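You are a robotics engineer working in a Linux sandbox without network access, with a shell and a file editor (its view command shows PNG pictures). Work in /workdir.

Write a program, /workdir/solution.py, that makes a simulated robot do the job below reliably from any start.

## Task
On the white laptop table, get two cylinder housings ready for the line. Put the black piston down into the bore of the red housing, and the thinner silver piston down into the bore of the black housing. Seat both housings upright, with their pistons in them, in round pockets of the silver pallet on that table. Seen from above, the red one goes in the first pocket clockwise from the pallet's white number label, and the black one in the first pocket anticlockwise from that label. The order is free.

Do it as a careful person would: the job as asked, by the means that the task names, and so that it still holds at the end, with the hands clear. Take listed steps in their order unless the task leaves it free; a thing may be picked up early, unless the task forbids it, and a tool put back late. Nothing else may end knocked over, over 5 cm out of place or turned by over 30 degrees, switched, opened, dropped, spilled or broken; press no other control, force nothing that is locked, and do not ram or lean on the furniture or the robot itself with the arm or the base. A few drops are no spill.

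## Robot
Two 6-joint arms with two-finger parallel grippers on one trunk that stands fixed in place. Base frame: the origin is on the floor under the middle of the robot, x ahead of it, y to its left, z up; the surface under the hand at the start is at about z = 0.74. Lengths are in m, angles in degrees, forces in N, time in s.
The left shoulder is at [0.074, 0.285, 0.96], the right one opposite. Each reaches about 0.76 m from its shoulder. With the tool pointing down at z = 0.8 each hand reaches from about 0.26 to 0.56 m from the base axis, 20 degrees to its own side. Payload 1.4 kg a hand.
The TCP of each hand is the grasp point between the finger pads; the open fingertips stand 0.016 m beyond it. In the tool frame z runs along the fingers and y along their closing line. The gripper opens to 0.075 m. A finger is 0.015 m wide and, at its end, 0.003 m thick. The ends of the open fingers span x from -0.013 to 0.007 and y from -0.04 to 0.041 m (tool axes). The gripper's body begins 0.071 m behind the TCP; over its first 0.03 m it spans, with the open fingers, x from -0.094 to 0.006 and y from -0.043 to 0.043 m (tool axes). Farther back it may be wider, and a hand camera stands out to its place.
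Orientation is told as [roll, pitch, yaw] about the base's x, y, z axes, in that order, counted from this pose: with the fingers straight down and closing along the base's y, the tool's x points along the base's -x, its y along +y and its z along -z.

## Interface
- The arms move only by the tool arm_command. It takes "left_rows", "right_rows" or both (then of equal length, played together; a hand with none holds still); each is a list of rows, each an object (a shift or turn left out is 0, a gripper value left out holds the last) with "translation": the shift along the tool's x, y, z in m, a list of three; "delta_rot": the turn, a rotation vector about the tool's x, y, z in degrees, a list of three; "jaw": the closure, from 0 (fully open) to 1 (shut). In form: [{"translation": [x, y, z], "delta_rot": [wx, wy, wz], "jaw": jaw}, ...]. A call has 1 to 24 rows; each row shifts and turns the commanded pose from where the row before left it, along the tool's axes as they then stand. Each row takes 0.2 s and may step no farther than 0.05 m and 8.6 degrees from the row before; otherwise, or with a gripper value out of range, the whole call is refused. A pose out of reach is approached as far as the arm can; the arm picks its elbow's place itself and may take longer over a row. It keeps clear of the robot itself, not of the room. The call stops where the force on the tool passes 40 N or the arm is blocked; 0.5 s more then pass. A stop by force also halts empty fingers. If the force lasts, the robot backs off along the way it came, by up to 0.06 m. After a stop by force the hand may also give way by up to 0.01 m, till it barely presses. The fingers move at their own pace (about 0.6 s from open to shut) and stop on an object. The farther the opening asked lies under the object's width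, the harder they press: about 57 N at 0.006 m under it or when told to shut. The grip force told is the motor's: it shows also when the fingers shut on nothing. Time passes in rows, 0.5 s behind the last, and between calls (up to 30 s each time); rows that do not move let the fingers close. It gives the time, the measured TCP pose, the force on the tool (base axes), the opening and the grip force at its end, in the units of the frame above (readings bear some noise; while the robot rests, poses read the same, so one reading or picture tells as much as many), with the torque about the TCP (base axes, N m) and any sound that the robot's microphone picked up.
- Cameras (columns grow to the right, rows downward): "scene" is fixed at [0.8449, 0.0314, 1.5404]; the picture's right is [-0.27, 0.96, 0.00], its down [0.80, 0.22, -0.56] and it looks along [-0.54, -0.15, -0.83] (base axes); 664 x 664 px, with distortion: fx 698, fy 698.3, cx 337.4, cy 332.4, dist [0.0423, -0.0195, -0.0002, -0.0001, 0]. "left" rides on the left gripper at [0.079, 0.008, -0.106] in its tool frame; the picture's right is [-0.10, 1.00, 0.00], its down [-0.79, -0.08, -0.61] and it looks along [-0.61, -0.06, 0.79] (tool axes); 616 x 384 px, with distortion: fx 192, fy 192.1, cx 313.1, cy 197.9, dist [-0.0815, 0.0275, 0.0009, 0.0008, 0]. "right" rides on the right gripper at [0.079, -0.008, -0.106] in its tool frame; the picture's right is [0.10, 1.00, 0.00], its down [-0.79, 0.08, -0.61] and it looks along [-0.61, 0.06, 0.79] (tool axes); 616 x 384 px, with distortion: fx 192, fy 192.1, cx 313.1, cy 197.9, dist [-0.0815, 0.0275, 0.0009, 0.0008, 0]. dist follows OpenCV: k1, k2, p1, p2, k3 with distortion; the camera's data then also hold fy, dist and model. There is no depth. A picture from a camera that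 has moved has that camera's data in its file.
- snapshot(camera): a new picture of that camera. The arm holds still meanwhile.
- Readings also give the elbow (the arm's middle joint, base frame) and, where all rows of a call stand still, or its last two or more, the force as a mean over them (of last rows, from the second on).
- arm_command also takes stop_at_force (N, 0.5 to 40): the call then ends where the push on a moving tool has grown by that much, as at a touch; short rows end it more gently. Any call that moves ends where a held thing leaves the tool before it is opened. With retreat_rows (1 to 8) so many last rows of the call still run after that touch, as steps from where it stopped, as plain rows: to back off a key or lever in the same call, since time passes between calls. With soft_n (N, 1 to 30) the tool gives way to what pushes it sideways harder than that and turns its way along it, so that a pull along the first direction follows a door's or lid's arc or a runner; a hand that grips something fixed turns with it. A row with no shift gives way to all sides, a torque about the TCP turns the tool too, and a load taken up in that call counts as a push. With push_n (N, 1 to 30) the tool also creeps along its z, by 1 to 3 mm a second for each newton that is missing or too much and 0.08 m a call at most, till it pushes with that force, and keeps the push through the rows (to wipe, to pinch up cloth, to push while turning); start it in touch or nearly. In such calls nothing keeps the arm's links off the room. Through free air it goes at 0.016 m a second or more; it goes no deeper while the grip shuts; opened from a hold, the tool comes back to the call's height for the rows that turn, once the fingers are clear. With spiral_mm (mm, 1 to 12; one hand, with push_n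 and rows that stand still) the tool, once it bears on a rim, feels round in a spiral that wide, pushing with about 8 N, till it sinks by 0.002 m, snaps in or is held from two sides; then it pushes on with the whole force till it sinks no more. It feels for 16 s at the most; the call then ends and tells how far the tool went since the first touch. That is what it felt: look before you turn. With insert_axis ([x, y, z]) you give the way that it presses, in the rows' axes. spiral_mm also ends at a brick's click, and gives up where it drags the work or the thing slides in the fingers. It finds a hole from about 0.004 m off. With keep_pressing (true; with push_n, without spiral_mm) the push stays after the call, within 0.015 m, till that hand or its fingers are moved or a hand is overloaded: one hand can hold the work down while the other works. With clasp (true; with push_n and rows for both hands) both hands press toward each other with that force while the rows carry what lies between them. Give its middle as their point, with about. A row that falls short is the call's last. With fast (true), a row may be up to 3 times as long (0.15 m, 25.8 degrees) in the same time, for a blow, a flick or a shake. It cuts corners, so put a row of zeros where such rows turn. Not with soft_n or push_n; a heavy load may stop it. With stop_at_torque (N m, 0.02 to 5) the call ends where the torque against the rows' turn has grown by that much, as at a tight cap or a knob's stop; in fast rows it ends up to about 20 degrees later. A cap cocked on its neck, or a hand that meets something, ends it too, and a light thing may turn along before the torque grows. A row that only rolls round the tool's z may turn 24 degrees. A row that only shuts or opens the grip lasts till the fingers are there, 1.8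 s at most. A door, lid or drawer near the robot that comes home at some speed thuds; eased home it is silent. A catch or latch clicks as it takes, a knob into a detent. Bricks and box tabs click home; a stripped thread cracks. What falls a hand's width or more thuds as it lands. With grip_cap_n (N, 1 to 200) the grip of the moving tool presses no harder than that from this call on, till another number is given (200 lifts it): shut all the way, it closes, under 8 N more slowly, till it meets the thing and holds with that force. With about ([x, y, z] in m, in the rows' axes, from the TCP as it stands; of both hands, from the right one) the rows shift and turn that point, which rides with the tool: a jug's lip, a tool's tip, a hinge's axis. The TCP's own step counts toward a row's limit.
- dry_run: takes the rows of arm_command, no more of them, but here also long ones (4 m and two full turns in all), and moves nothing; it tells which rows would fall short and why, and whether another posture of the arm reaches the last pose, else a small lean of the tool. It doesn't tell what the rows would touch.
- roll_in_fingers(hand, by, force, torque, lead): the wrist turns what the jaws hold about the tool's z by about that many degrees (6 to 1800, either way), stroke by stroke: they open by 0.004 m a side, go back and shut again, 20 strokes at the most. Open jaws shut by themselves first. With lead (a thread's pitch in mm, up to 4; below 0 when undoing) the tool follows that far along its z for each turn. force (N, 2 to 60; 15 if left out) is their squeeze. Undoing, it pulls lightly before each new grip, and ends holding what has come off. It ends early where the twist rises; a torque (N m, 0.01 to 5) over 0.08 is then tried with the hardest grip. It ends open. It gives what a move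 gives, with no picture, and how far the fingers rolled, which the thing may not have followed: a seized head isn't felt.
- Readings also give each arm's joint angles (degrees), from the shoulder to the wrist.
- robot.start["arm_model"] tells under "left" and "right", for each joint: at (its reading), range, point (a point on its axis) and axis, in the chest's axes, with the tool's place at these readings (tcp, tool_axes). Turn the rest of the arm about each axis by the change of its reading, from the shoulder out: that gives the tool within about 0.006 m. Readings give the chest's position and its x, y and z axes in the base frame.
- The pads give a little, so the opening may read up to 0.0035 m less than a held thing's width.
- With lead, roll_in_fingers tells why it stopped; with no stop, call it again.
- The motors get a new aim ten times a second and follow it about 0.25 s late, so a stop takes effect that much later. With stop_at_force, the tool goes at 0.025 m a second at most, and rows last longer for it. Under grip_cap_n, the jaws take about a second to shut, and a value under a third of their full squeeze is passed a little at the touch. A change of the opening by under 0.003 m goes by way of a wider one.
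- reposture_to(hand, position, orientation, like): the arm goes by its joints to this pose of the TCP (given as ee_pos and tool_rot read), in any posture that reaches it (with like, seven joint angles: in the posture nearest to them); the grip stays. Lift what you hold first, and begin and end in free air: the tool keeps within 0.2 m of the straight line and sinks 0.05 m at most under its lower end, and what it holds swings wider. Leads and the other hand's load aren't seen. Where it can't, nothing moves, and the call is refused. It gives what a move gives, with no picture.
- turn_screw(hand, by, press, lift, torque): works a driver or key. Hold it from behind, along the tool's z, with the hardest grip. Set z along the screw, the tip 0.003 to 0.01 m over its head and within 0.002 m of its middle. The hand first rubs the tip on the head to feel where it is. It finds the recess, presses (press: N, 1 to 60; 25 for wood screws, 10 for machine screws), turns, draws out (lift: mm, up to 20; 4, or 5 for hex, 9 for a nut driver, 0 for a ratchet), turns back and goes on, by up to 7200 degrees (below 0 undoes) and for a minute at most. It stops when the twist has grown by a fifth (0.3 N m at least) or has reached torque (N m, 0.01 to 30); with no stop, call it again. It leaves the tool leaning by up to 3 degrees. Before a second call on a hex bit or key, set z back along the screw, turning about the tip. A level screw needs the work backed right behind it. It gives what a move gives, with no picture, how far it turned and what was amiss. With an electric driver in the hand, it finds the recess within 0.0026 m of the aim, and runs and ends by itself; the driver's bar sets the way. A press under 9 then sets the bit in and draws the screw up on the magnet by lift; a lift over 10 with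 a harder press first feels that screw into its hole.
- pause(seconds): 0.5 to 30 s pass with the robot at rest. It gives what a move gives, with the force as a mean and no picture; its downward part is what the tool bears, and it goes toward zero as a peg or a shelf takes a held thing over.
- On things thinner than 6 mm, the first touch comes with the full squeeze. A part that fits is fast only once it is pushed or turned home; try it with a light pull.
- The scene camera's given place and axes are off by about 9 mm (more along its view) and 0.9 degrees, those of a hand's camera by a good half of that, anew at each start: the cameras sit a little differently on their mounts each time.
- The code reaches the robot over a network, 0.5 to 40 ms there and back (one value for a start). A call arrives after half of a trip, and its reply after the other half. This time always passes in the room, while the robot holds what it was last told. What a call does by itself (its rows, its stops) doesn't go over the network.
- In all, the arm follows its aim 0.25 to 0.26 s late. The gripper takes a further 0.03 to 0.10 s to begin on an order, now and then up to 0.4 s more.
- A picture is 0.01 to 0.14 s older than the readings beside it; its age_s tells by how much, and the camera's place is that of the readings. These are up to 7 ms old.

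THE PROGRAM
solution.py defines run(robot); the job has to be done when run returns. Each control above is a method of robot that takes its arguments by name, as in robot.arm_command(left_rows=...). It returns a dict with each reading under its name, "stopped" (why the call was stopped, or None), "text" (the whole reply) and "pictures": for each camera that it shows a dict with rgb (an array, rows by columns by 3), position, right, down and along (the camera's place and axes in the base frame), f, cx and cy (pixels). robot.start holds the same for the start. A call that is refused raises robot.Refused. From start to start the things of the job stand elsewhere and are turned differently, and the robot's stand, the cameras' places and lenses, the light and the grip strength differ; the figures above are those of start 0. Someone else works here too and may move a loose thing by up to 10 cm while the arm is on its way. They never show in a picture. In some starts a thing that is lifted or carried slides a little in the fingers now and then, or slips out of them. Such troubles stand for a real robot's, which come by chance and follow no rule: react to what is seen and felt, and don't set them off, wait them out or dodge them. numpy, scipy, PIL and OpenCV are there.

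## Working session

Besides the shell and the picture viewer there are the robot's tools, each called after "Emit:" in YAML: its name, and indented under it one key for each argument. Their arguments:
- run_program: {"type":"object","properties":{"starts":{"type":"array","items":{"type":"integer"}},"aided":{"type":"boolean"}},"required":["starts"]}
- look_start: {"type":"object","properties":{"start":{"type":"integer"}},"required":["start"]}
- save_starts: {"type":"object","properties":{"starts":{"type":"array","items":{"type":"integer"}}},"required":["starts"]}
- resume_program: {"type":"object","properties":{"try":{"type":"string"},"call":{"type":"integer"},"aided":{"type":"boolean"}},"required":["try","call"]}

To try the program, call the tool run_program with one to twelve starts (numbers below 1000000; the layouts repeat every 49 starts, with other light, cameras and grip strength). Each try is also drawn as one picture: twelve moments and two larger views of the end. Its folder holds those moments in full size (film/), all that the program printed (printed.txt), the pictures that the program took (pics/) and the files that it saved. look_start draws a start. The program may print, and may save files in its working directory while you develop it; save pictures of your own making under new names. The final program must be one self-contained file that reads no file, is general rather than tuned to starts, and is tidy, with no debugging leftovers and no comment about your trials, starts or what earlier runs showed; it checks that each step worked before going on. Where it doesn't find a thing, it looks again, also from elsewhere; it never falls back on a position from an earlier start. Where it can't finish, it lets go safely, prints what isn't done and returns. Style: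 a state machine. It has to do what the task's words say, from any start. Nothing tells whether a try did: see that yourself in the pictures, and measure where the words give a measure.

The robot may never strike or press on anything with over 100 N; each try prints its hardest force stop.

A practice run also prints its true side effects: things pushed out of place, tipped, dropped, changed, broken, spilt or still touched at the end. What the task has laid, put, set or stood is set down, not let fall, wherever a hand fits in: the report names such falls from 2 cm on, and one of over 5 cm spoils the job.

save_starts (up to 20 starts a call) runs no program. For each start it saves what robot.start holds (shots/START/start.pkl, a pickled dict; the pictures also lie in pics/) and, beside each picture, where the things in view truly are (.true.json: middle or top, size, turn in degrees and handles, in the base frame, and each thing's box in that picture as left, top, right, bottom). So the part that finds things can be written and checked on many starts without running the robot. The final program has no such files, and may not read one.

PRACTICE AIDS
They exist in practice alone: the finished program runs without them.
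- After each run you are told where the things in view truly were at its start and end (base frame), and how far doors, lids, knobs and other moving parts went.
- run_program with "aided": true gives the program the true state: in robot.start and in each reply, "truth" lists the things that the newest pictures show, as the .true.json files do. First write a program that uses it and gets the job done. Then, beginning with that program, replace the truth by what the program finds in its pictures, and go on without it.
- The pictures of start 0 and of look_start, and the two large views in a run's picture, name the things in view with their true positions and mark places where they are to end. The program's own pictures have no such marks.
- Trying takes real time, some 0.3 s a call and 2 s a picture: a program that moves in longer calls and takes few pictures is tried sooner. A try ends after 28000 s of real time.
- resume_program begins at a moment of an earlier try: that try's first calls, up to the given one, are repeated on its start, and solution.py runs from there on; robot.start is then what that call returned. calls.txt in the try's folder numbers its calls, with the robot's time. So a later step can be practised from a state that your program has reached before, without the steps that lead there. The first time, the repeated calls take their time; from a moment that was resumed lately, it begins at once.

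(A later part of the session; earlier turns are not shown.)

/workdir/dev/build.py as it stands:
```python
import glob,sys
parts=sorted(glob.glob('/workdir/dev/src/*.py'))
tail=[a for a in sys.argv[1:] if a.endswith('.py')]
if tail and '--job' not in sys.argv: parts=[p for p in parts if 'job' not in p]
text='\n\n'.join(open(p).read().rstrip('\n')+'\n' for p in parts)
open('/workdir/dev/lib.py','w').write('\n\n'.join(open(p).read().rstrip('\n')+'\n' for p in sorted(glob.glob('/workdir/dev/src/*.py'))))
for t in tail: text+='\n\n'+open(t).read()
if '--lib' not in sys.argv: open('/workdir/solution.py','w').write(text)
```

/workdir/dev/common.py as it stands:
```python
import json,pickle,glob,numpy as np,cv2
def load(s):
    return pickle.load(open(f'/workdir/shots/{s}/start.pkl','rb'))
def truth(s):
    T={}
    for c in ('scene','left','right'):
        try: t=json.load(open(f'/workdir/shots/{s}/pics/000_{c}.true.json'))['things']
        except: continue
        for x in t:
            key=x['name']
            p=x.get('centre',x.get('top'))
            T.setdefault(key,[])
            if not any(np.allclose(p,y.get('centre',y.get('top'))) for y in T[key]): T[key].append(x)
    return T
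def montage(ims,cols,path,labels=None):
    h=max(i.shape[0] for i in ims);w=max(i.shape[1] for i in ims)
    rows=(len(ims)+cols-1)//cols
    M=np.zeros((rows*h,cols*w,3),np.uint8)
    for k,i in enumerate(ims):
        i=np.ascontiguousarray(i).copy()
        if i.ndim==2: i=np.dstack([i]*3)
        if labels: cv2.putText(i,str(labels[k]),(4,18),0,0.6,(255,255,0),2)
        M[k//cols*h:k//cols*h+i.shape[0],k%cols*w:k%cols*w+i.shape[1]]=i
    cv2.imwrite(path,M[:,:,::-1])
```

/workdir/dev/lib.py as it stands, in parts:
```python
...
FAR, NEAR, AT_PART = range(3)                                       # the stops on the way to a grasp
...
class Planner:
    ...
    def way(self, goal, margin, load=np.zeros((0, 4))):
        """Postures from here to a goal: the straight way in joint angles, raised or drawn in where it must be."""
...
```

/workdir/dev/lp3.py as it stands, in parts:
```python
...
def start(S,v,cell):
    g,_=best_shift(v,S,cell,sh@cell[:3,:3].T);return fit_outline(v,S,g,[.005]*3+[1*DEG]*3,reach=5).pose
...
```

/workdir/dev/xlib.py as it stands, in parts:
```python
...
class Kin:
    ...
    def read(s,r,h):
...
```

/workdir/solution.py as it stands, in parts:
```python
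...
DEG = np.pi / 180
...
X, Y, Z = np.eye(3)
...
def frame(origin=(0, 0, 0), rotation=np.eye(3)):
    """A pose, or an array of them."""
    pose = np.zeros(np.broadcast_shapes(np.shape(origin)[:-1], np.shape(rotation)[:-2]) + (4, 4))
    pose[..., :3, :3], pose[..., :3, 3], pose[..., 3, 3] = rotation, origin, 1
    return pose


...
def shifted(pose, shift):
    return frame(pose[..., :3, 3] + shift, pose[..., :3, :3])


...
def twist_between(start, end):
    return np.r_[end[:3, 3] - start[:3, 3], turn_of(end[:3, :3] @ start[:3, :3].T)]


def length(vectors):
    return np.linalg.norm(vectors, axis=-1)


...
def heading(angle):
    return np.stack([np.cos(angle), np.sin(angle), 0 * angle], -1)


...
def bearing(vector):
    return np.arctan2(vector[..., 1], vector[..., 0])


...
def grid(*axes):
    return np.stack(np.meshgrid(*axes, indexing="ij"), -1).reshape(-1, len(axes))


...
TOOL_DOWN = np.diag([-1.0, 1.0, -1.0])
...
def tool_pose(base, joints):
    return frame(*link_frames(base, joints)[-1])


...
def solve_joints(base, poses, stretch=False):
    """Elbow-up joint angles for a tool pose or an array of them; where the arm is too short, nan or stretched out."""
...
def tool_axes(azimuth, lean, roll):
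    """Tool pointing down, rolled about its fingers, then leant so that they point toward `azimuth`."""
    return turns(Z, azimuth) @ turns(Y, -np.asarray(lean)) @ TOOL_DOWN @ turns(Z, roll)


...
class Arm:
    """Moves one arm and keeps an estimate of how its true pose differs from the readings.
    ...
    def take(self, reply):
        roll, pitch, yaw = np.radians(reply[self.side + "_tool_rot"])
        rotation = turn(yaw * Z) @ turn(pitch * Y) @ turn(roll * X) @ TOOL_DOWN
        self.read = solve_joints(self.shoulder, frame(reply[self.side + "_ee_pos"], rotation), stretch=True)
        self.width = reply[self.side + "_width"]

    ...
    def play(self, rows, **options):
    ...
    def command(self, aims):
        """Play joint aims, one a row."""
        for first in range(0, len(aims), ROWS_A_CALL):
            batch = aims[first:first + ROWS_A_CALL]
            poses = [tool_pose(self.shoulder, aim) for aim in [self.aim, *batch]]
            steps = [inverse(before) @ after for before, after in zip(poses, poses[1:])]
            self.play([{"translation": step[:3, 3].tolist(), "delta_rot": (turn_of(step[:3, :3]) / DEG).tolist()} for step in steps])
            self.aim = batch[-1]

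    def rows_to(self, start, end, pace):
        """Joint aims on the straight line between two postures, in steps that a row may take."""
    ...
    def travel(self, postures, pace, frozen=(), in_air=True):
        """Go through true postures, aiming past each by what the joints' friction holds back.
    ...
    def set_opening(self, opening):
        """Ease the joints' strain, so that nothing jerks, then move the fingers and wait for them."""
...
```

View /tmp/b.png

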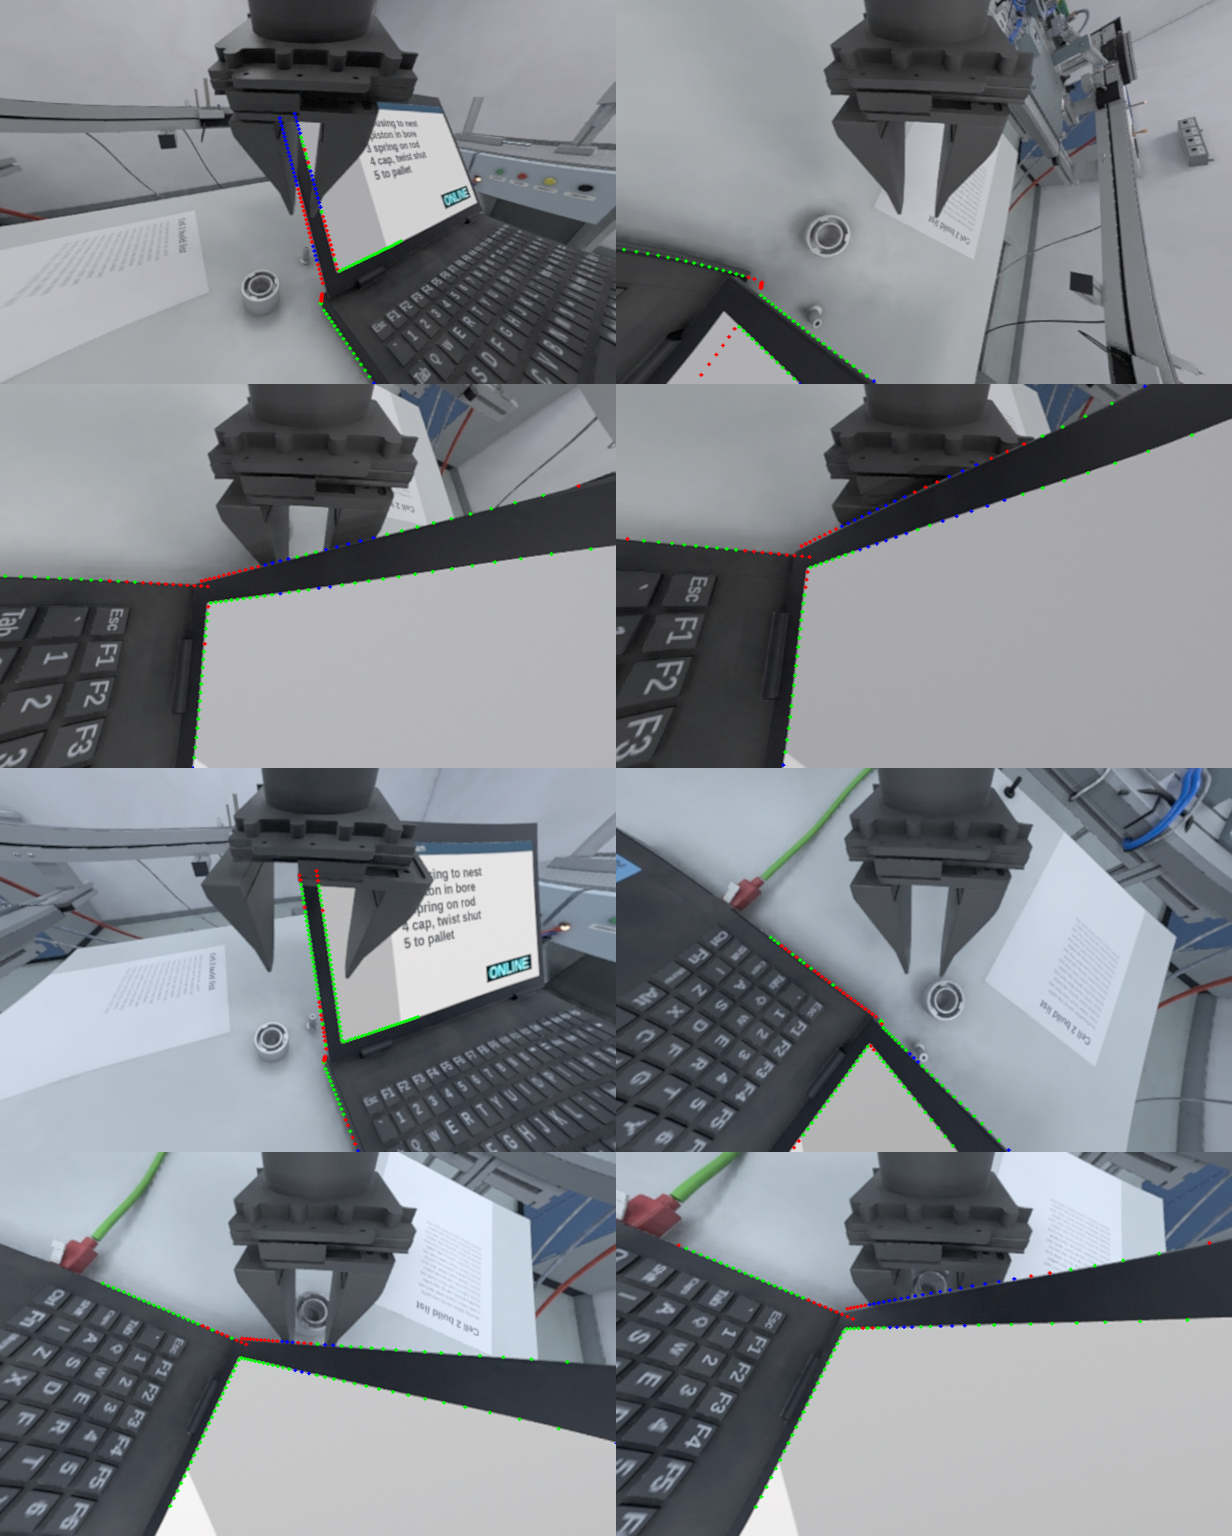

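```bash
cd /workdir/dev; cat > x6.py <<'E'
np.set_printoptions(precision=2, suppress=True, linewidth=200)
def dither(A):
    base=A.aim.copy()
    A.command([base+s*DEG*np.ones(6) for s in (1.2,-1.1,1,-.9,.8,-.7,.6,-.5,.4,-.3,0,0)])
    return A.read.copy()
def mm(A,a,b): return twist_between(tool_pose(A.shoulder,a),tool_pose(A.shoulder,b))*np.r_[[1e3]*3,[57.3]*3]
def run(robot):
    L,A=Arm(robot,'left'),Arm(robot,'right')
    L.travel([np.array([30,-25,95,70,0,0])*DEG],.8)
    spot=np.array([.42,-.30,0])
    th=[t for t in robot.start['truth'] if 'centre' in t and t['centre'][2]<.9]
    c=grid(np.arange(.36,.52,.01),np.arange(-.35,0,.01));d=np.min([length(c-t['centre'][:2])-.5*max(t.get('size',[0,0])[:2]) for t in th if max(t.get('size',[0,0]))<.45 and t['centre'][2]>.74],0);spot=np.r_[c[d.argmax()],0];print('spot',spot,d.max())
    T=frame(spot+.84*Z,tool_axes(bearing(spot-A.base),10*DEG,0));P=solve_joints(A.shoulder,T)
    def goto(q,pace=.5): A.command(A.rows_to(A.aim,q,pace))
    goto(solve_joints(A.shoulder,shifted(T,.12*Z)));goto(P);A.set_opening(0);goto(P)
    R0=dither(A);print('ref',(R0-P)/DEG,mm(A,P,R0));R=dither(A);print('again',mm(A,R0,R))
    def back(tag):
        print(tag,'read',A.read/DEG);r=A.read.copy();A.aim=r.copy();A.play([{},{}]);print('   still',mm(A,r,A.read));goto(P);R=dither(A);print('   mismatch',(R-R0)/DEG,mm(A,R0,R))
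    def repost(tag):
        rpy=Rotation.from_matrix(T[:3,:3]@TOOL_DOWN.T).as_euler('xyz',degrees=True)
        r=robot.reposture_to(hand='right',position=T[:3,3].tolist(),orientation=rpy.tolist());A.take(r);A.aim=P.copy();print(tag,r['time_s'],r['stopped'],mm(A,R0,A.read),r['text'][:200].replace('\n',' '));R=dither(A);print('   mismatch',(R-R0)/DEG,mm(A,R0,R))
    try: goto(solve_joints(A.shoulder,shifted(T,-.19*Z)),.15)
    except Interrupted as e: print(e)
    back('force');repost('reposture')
    u=heading(P[0])@T[:3,:3]
    goto(solve_joints(A.shoulder,shifted(T,.08*Z)))
    try: A.play([{'translation':(.03*u).tolist()}]*12)
    except Interrupted as e: print(e)
    back('reach');repost('reposture')
    try: A.play([{'translation':(-.004*Z@T[:3,:3]).tolist()}]*8,stop_at_force=.5)
    except Interrupted as e: print(e)
    back('touch');repost('reposture')
E
python build.py x6.py; cp ../solution.py /tmp/s.py; tail -3 ../solution.py
```

```text
    try: A.play([{'translation':(-.004*Z@T[:3,:3]).tolist()}]*8,stop_at_force=.5)
    except Interrupted as e: print(e)
    back('touch');repost('reposture')
```

Emit:
run_program:
  starts: [0,26]
  aided: true

```text
start 0: the program ran to its end; ended at 58 s after 28 calls; force stops 1, the hardest at 42 N; side effects: none; picture: runs/019_start0/film.png
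truly, at the start (base frame, m): large piston middle [0.654, -0.234, 0.752], turned -20.0 degrees; housing red top [0.497, -0.279, 0.743], turned -120.0 degrees; small piston middle [0.449, -0.339, 0.752], turned -133.0 degrees; housing black top [0.462, -0.214, 0.743], turned -99.0 degrees; large-bore housing middle [0.497, -0.279, 0.752], turned -130.0 degrees; fourth pocket of pallet 04 top [0.367, -0.044, 0.777], turned -20.0 degrees; small-bore housing middle [0.462, -0.214, 0.752], turned -5.0 degrees; second pocket of pallet 04 top [0.405, 0.061, 0.777], turned -20.0 degrees; carrier pallet middle [0.354, 0.021, 0.76], turned -20.0 degrees; network plug tab middle [0.308, -0.285, 0.765], turned to -0.0 degrees (shut 0.0, open 18.0); network plug middle [0.309, -0.285, 0.754], turned -137.0 degrees; laptop middle [0.192, -0.448, 0.752], turned -137.0 degrees; network lead middle [0.479, -0.116, 0.745]; large-bore housing middle [0.481, -0.41, 0.752], turned 135.0 degrees; laptop lid middle [0.323, -0.588, 0.869], turned to 125.1 degrees (shut 0.0, open 135.0)
truly, at the end (base frame, m): large piston middle [0.654, -0.234, 0.752], turned -20.0 degrees; housing red top [0.497, -0.279, 0.743], turned -120.0 degrees; small piston middle [0.449, -0.339, 0.752], turned -133.0 degrees; housing black top [0.462, -0.214, 0.743], turned -99.0 degrees; large-bore housing middle [0.497, -0.279, 0.752], turned -130.0 degrees; fourth pocket of pallet 04 top [0.367, -0.044, 0.777], turned -20.0 degrees; small-bore housing middle [0.462, -0.214, 0.752], turned -5.0 degrees; second pocket of pallet 04 top [0.405, 0.061, 0.777], turned -20.0 degrees; network plug tab middle [0.308, -0.285, 0.765], turned to -0.0 degrees (shut 0.0, open 18.0); network lead middle [0.479, -0.116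, 0.745]; network plug middle [0.309, -0.285, 0.754], turned -137.0 degrees; carrier pallet middle [0.354, 0.021, 0.76], turned -20.0 degrees; large-bore housing middle [0.481, -0.41, 0.752], turned 135.0 degrees; laptop middle [0.192, -0.448, 0.752], turned -137.0 degrees; paper sheet middle [0.721, -0.371, 0.74]; laptop lid middle [0.323, -0.588, 0.869], turned to 125.1 degrees (shut 0.0, open 135.0)
truly, parts that move: network plug tab turns from 0 (shut) to 18 (open) degrees: -0 at the start, -0 to -0 on the way, -0 at the end; laptop lid turns from 0 (shut) to 135 (open) degrees: 125.1 at the start, 125.1 to 125.1 on the way, 125.1 at the end; air pressure knob turns from 0 (shut) to 240 (open) degrees: 180 at the start, 180 to 180 on the way, 180 at the end
spot [ 0.36 -0.16  0.  ] 0.09259942020890052
ref [ 0.04  0.1   0.06  0.03 -0.01 -0.04] [-0.8  -0.1  -0.8  -0.08  0.18  0.08]
again [ 1.8   1.    1.    0.17 -0.36  0.1 ]
stopped in row 2 (right hand): the force on the tool passed its limit at 42 N (the readings are from after the stop); the commanded pose is now the measured one
force read [ 25.2   34.55 113.98  23.78   0.11   0.09]
   still [ 0.1   0.    0.1   0.04 -0.09 -0.  ]
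   mismatch [-0.1   0.01  1.2  -3.71 -0.2  -0.  ] [ 7.3   3.4  -4.5   1.24 -2.18 -0.06]
reposture 31.3 None [-1.1  -0.8  -1.9   0.05  0.13 -0.08] time_s: 31.3 left_ee_pos: [0.264, 0.4198, 1.127] left_tool_rot: [0.4, -40.2, 30.3] left_contact_force: [0.4, -0.3, -0.4] left_wrist_torque: [-0.03, 0.02, 0.01] left_width: 0.0753 left_grip_force: 0.0 
   mismatch [-0.04 -0.15  0.21 -0.16  0.09 -0.03] [-0.1  -0.6  -0.   -0.05 -0.13 -0.02]
out of reach
reach read [25.02 66.89 13.76 90.15  0.1   0.02]
   still [ 1.41  0.6  -9.8  -0.25  0.54  0.  ]
   mismatch [-0.24 -0.06  0.19 -1.23 -0.35 -0.24] [ 4.    1.2  -0.4   0.73 -0.87  0.05]
reposture 46.1 None [ 0.9  -0.8  -0.5   0.17 -0.14 -0.08] time_s: 46.1 left_ee_pos: [0.2639, 0.4198, 1.127] left_tool_rot: [0.4, -40.2, 30.4] left_contact_force: [0.7, -0.4, 0.2] left_wrist_torque: [-0.01, -0.02, 0.02] left_width: 0.0753 left_grip_force: 0.0
   mismatch [-0.15 -0.1   0.13 -0.14 -0.13 -0.15] [ 0.2  -0.6   0.    0.13 -0.05  0.02]
stopped in row 1 (right hand): the force on the tool changed by as much as was asked; the commanded pose now lies on the row's line, as far along as the tool got
touch read [ 24.98  20.53 112.64  36.93  -0.14  -0.22]
   still [ 0.1  0.  -0.   0.   0.   0. ]
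   mismatch [-0.01 -0.07 -0.16 -0.37  0.15  0.28] [ 2.6   0.9   1.    0.16 -0.59 -0.32]
reposture 55.1 None [ 1.5   0.1   1.1   0.04 -0.31 -0.32] time_s: 55.1 left_ee_pos: [0.2639, 0.4198, 1.127] left_tool_rot: [0.4, -40.2, 30.3] left_contact_force: [-0.4, -1.1, 0.4] left_wrist_torque: [0.0, 0.02, 0.02] left_width: 0.0753 left_grip_force: 0.0 l
   mismatch [-0.16  0.11 -0.   -0.11 -0.11 -0.06] [ 0.5  -0.5  -0.6   0.09  0.04 -0.08]

start 26: the program ran to its end; ended at 58 s after 28 calls; force stops 1, the hardest at 40 N; side effects: none; picture: runs/019_start26/film.png
truly, at the start (base frame, m): large piston middle [0.552, -0.148, 0.752], turned -54.0 degrees; housing red top [0.501, -0.161, 0.743], turned 58.0 degrees; small piston middle [0.542, -0.261, 0.752], turned 71.0 degrees; housing black top [0.464, -0.105, 0.743], turned -106.0 degrees; large-bore housing middle [0.501, -0.161, 0.752], turned 48.0 degrees; fourth pocket of pallet 04 top [0.366, 0.121, 0.777], turned 130.0 degrees; small-bore housing middle [0.464, -0.105, 0.752], turned -12.0 degrees; second pocket of pallet 04 top [0.281, 0.05, 0.777], turned 130.0 degrees; carrier pallet middle [0.345, 0.059, 0.76], turned 130.0 degrees; network plug tab middle [0.308, -0.215, 0.765], turned to -0.0 degrees (shut 0.0, open 18.0); network plug middle [0.309, -0.214, 0.754], turned -137.0 degrees; network lead middle [0.479, -0.046, 0.745]; laptop middle [0.192, -0.378, 0.752], turned -137.0 degrees; large-bore housing middle [0.481, -0.339, 0.752], turned 135.0 degrees; laptop lid middle [0.323, -0.518, 0.869], turned to 125.1 degrees (shut 0.0, open 135.0); air pressure knob middle [0.751, 0.126, 0.943], turned to 180.0 degrees (shut 0.0, open 240.0)
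truly, at the end (base frame, m): large piston middle [0.552, -0.148, 0.752], turned -54.0 degrees; housing red top [0.501, -0.161, 0.743], turned 58.0 degrees; small piston middle [0.542, -0.261, 0.752], turned 71.0 degrees; housing black top [0.464, -0.105, 0.743], turned -106.0 degrees; large-bore housing middle [0.501, -0.161, 0.752], turned 48.0 degrees; fourth pocket of pallet 04 top [0.366, 0.121, 0.777], turned 130.0 degrees; small-bore housing middle [0.464, -0.105, 0.752], turned -12.0 degrees; second pocket of pallet 04 top [0.281, 0.05, 0.777], turned 130.0 degrees; network plug tab middle [0.308, -0.215, 0.765], turned to -0.0 degrees (shut 0.0, open 18.0); network plug middle [0.309, -0.214, 0.754], turned -137.0 degrees; large-bore housing middle [0.481, -0.339, 0.752], turned 135.0 degrees; network lead middle [0.479, -0.046, 0.745]; laptop middle [0.192, -0.378, 0.752], turned -137.0 degrees; laptop lid middle [0.323, -0.518, 0.869], turned to 125.1 degrees (shut 0.0, open 135.0); carrier pallet middle [0.345, 0.059, 0.76], turned 130.0 degrees; paper sheet middle [0.721, -0.3, 0.74]
truly, parts that move: network plug tab turns from 0 (shut) to 18 (open) degrees: -0 at the start, -0 to -0 on the way, -0 at the end; laptop lid turns from 0 (shut) to 135 (open) degrees: 125.1 at the start, 125.1 to 125.1 on the way, 125.1 at the end; air pressure knob turns from 0 (shut) to 240 (open) degrees: 180 at the start, 180 to 180 on the way, 180 at the end
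spot [ 0.42 -0.23  0.  ] 0.08640488710580907
ref [ 0.13  0.27 -0.24 -0.13  0.01  0.03] [ 1.3   1.1  -0.7   0.02 -0.1   0.1 ]
again [-3.   -1.6  -0.8  -0.08  0.39 -0.  ]
stopped in row 5 (right hand): the force on the tool passed its limit at 40 N (the readings are from after the stop); the commanded pose is now the measured one
force read [ 11.28  40.35 103.14  28.92   0.2   -0.02]
   still [0.2  0.1  0.   0.1  0.02 0.01]
   mismatch [-0.18  0.26  2.3  -4.26 -0.2   0.01] [  3.2    0.   -10.5    0.52  -1.63  -0.16]
reposture 32.0 None [-3.4  -1.6  -3.3  -0.02  0.61 -0.38] time_s: 32.0 left_ee_pos: [0.2667, 0.4214, 1.1281] left_tool_rot: [0.5, -40.7, 30.1] left_contact_force: [0.3, -0.9, -0.5] left_wrist_torque: [0.01, 0.01, 0.0] left_width: 0.075 left_grip_force: 0.0 l
   mismatch [-0.2  -0.07  0.    0.36 -0.12 -0.1 ] [-1.2  -1.3   0.4   0.04  0.31 -0.08]
out of reach
reach read [10.96 64.64 16.03 77.33 -0.15 -0.13]
   still [16.6   2.8   0.6   0.73 -3.73  0.  ]
   mismatch [-0.03 -4.05  1.21 14.94  0.08  0.27] [-61.6  -12.3   25.1   -2.4   11.86  -0.31]
reposture 46.3 None [-2.7  -2.    2.3   0.08  0.12 -0.18] time_s: 46.3 left_ee_pos: [0.2666, 0.4215, 1.1281] left_tool_rot: [0.5, -40.7, 30.1] left_contact_force: [0.3, -0.2, 0.5] left_wrist_torque: [-0.03, 0.02, 0.03] left_width: 0.075 left_grip_force: 0.1 
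   mismatch [-0.01 -0.16  0.33  0.33 -0.1  -0.01] [-3.1  -0.4  -0.3   0.    0.51  0.02]
stopped in row 2 (right hand): the force on the tool changed by as much as was asked; the commanded pose now lies on the row's line, as far along as the tool got
touch read [ 11.08  27.47 102.41  40.42  -0.1   -0.02]
   still [ 1.4   0.7  -0.4   0.08 -0.39  0.1 ]
   mismatch [-0.13 -0.34  0.47 -0.13  0.1  -0.03] [-1.4  -1.4   0.2  -0.1  -0.02 -0.12]
reposture 55.3 None [-1.8  -1.5   0.1  -0.13  0.18 -0.12] time_s: 55.3 left_ee_pos: [0.2666, 0.4214, 1.1281] left_tool_rot: [0.5, -40.7, 30.1] left_contact_force: [-0.3, -0.1, -0.3] left_wrist_torque: [-0.01, -0.03, 0.02] left_width: 0.075 left_grip_force: 0
   mismatch [ 0.03 -0.43  0.42  0.32 -0.01 -0.07] [-3.   -0.4   1.   -0.06  0.29  0.1 ]
```

```bash
cd /workdir/dev
python - <<'E'
from common import load
s=load(0);print([k for k in s.keys()]);print(s['right_joint angles'] if 'right_joint angles' in s else None)
E
cat ../runs/019_start0/calls.txt | sed -n 8,20p
```

```text
['stopped', 'text', 'time_s', 'left_ee_pos', 'left_tool_rot', 'left_contact_force', 'left_wrist_torque', 'left_width', 'left_grip_force', 'left_joint angles', 'left_elbow', 'right_ee_pos', 'right_tool_rot', 'right_contact_force', 'right_wrist_torque', 'right_width', 'right_grip_force', 'right_joint angles', 'right_elbow', 'chest position', 'chest axes', 'pictures', 'arm_model']
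[8.0, 2.8, 0.0, 95.2, 82.1, 89.6, 8.1]
8 19.0 s arm_command
9 24.4 s arm_command
10 25.2 s arm_command
11 26.1 s arm_command
12 27.6 s arm_command
13 30.6 s arm_command
14 31.3 s reposture_to
15 34.3 s arm_command
16 35.8 s arm_command
17 37.5 s arm_command
18 38.5 s arm_command
19 42.4 s arm_command
20 45.4 s arm_command
```

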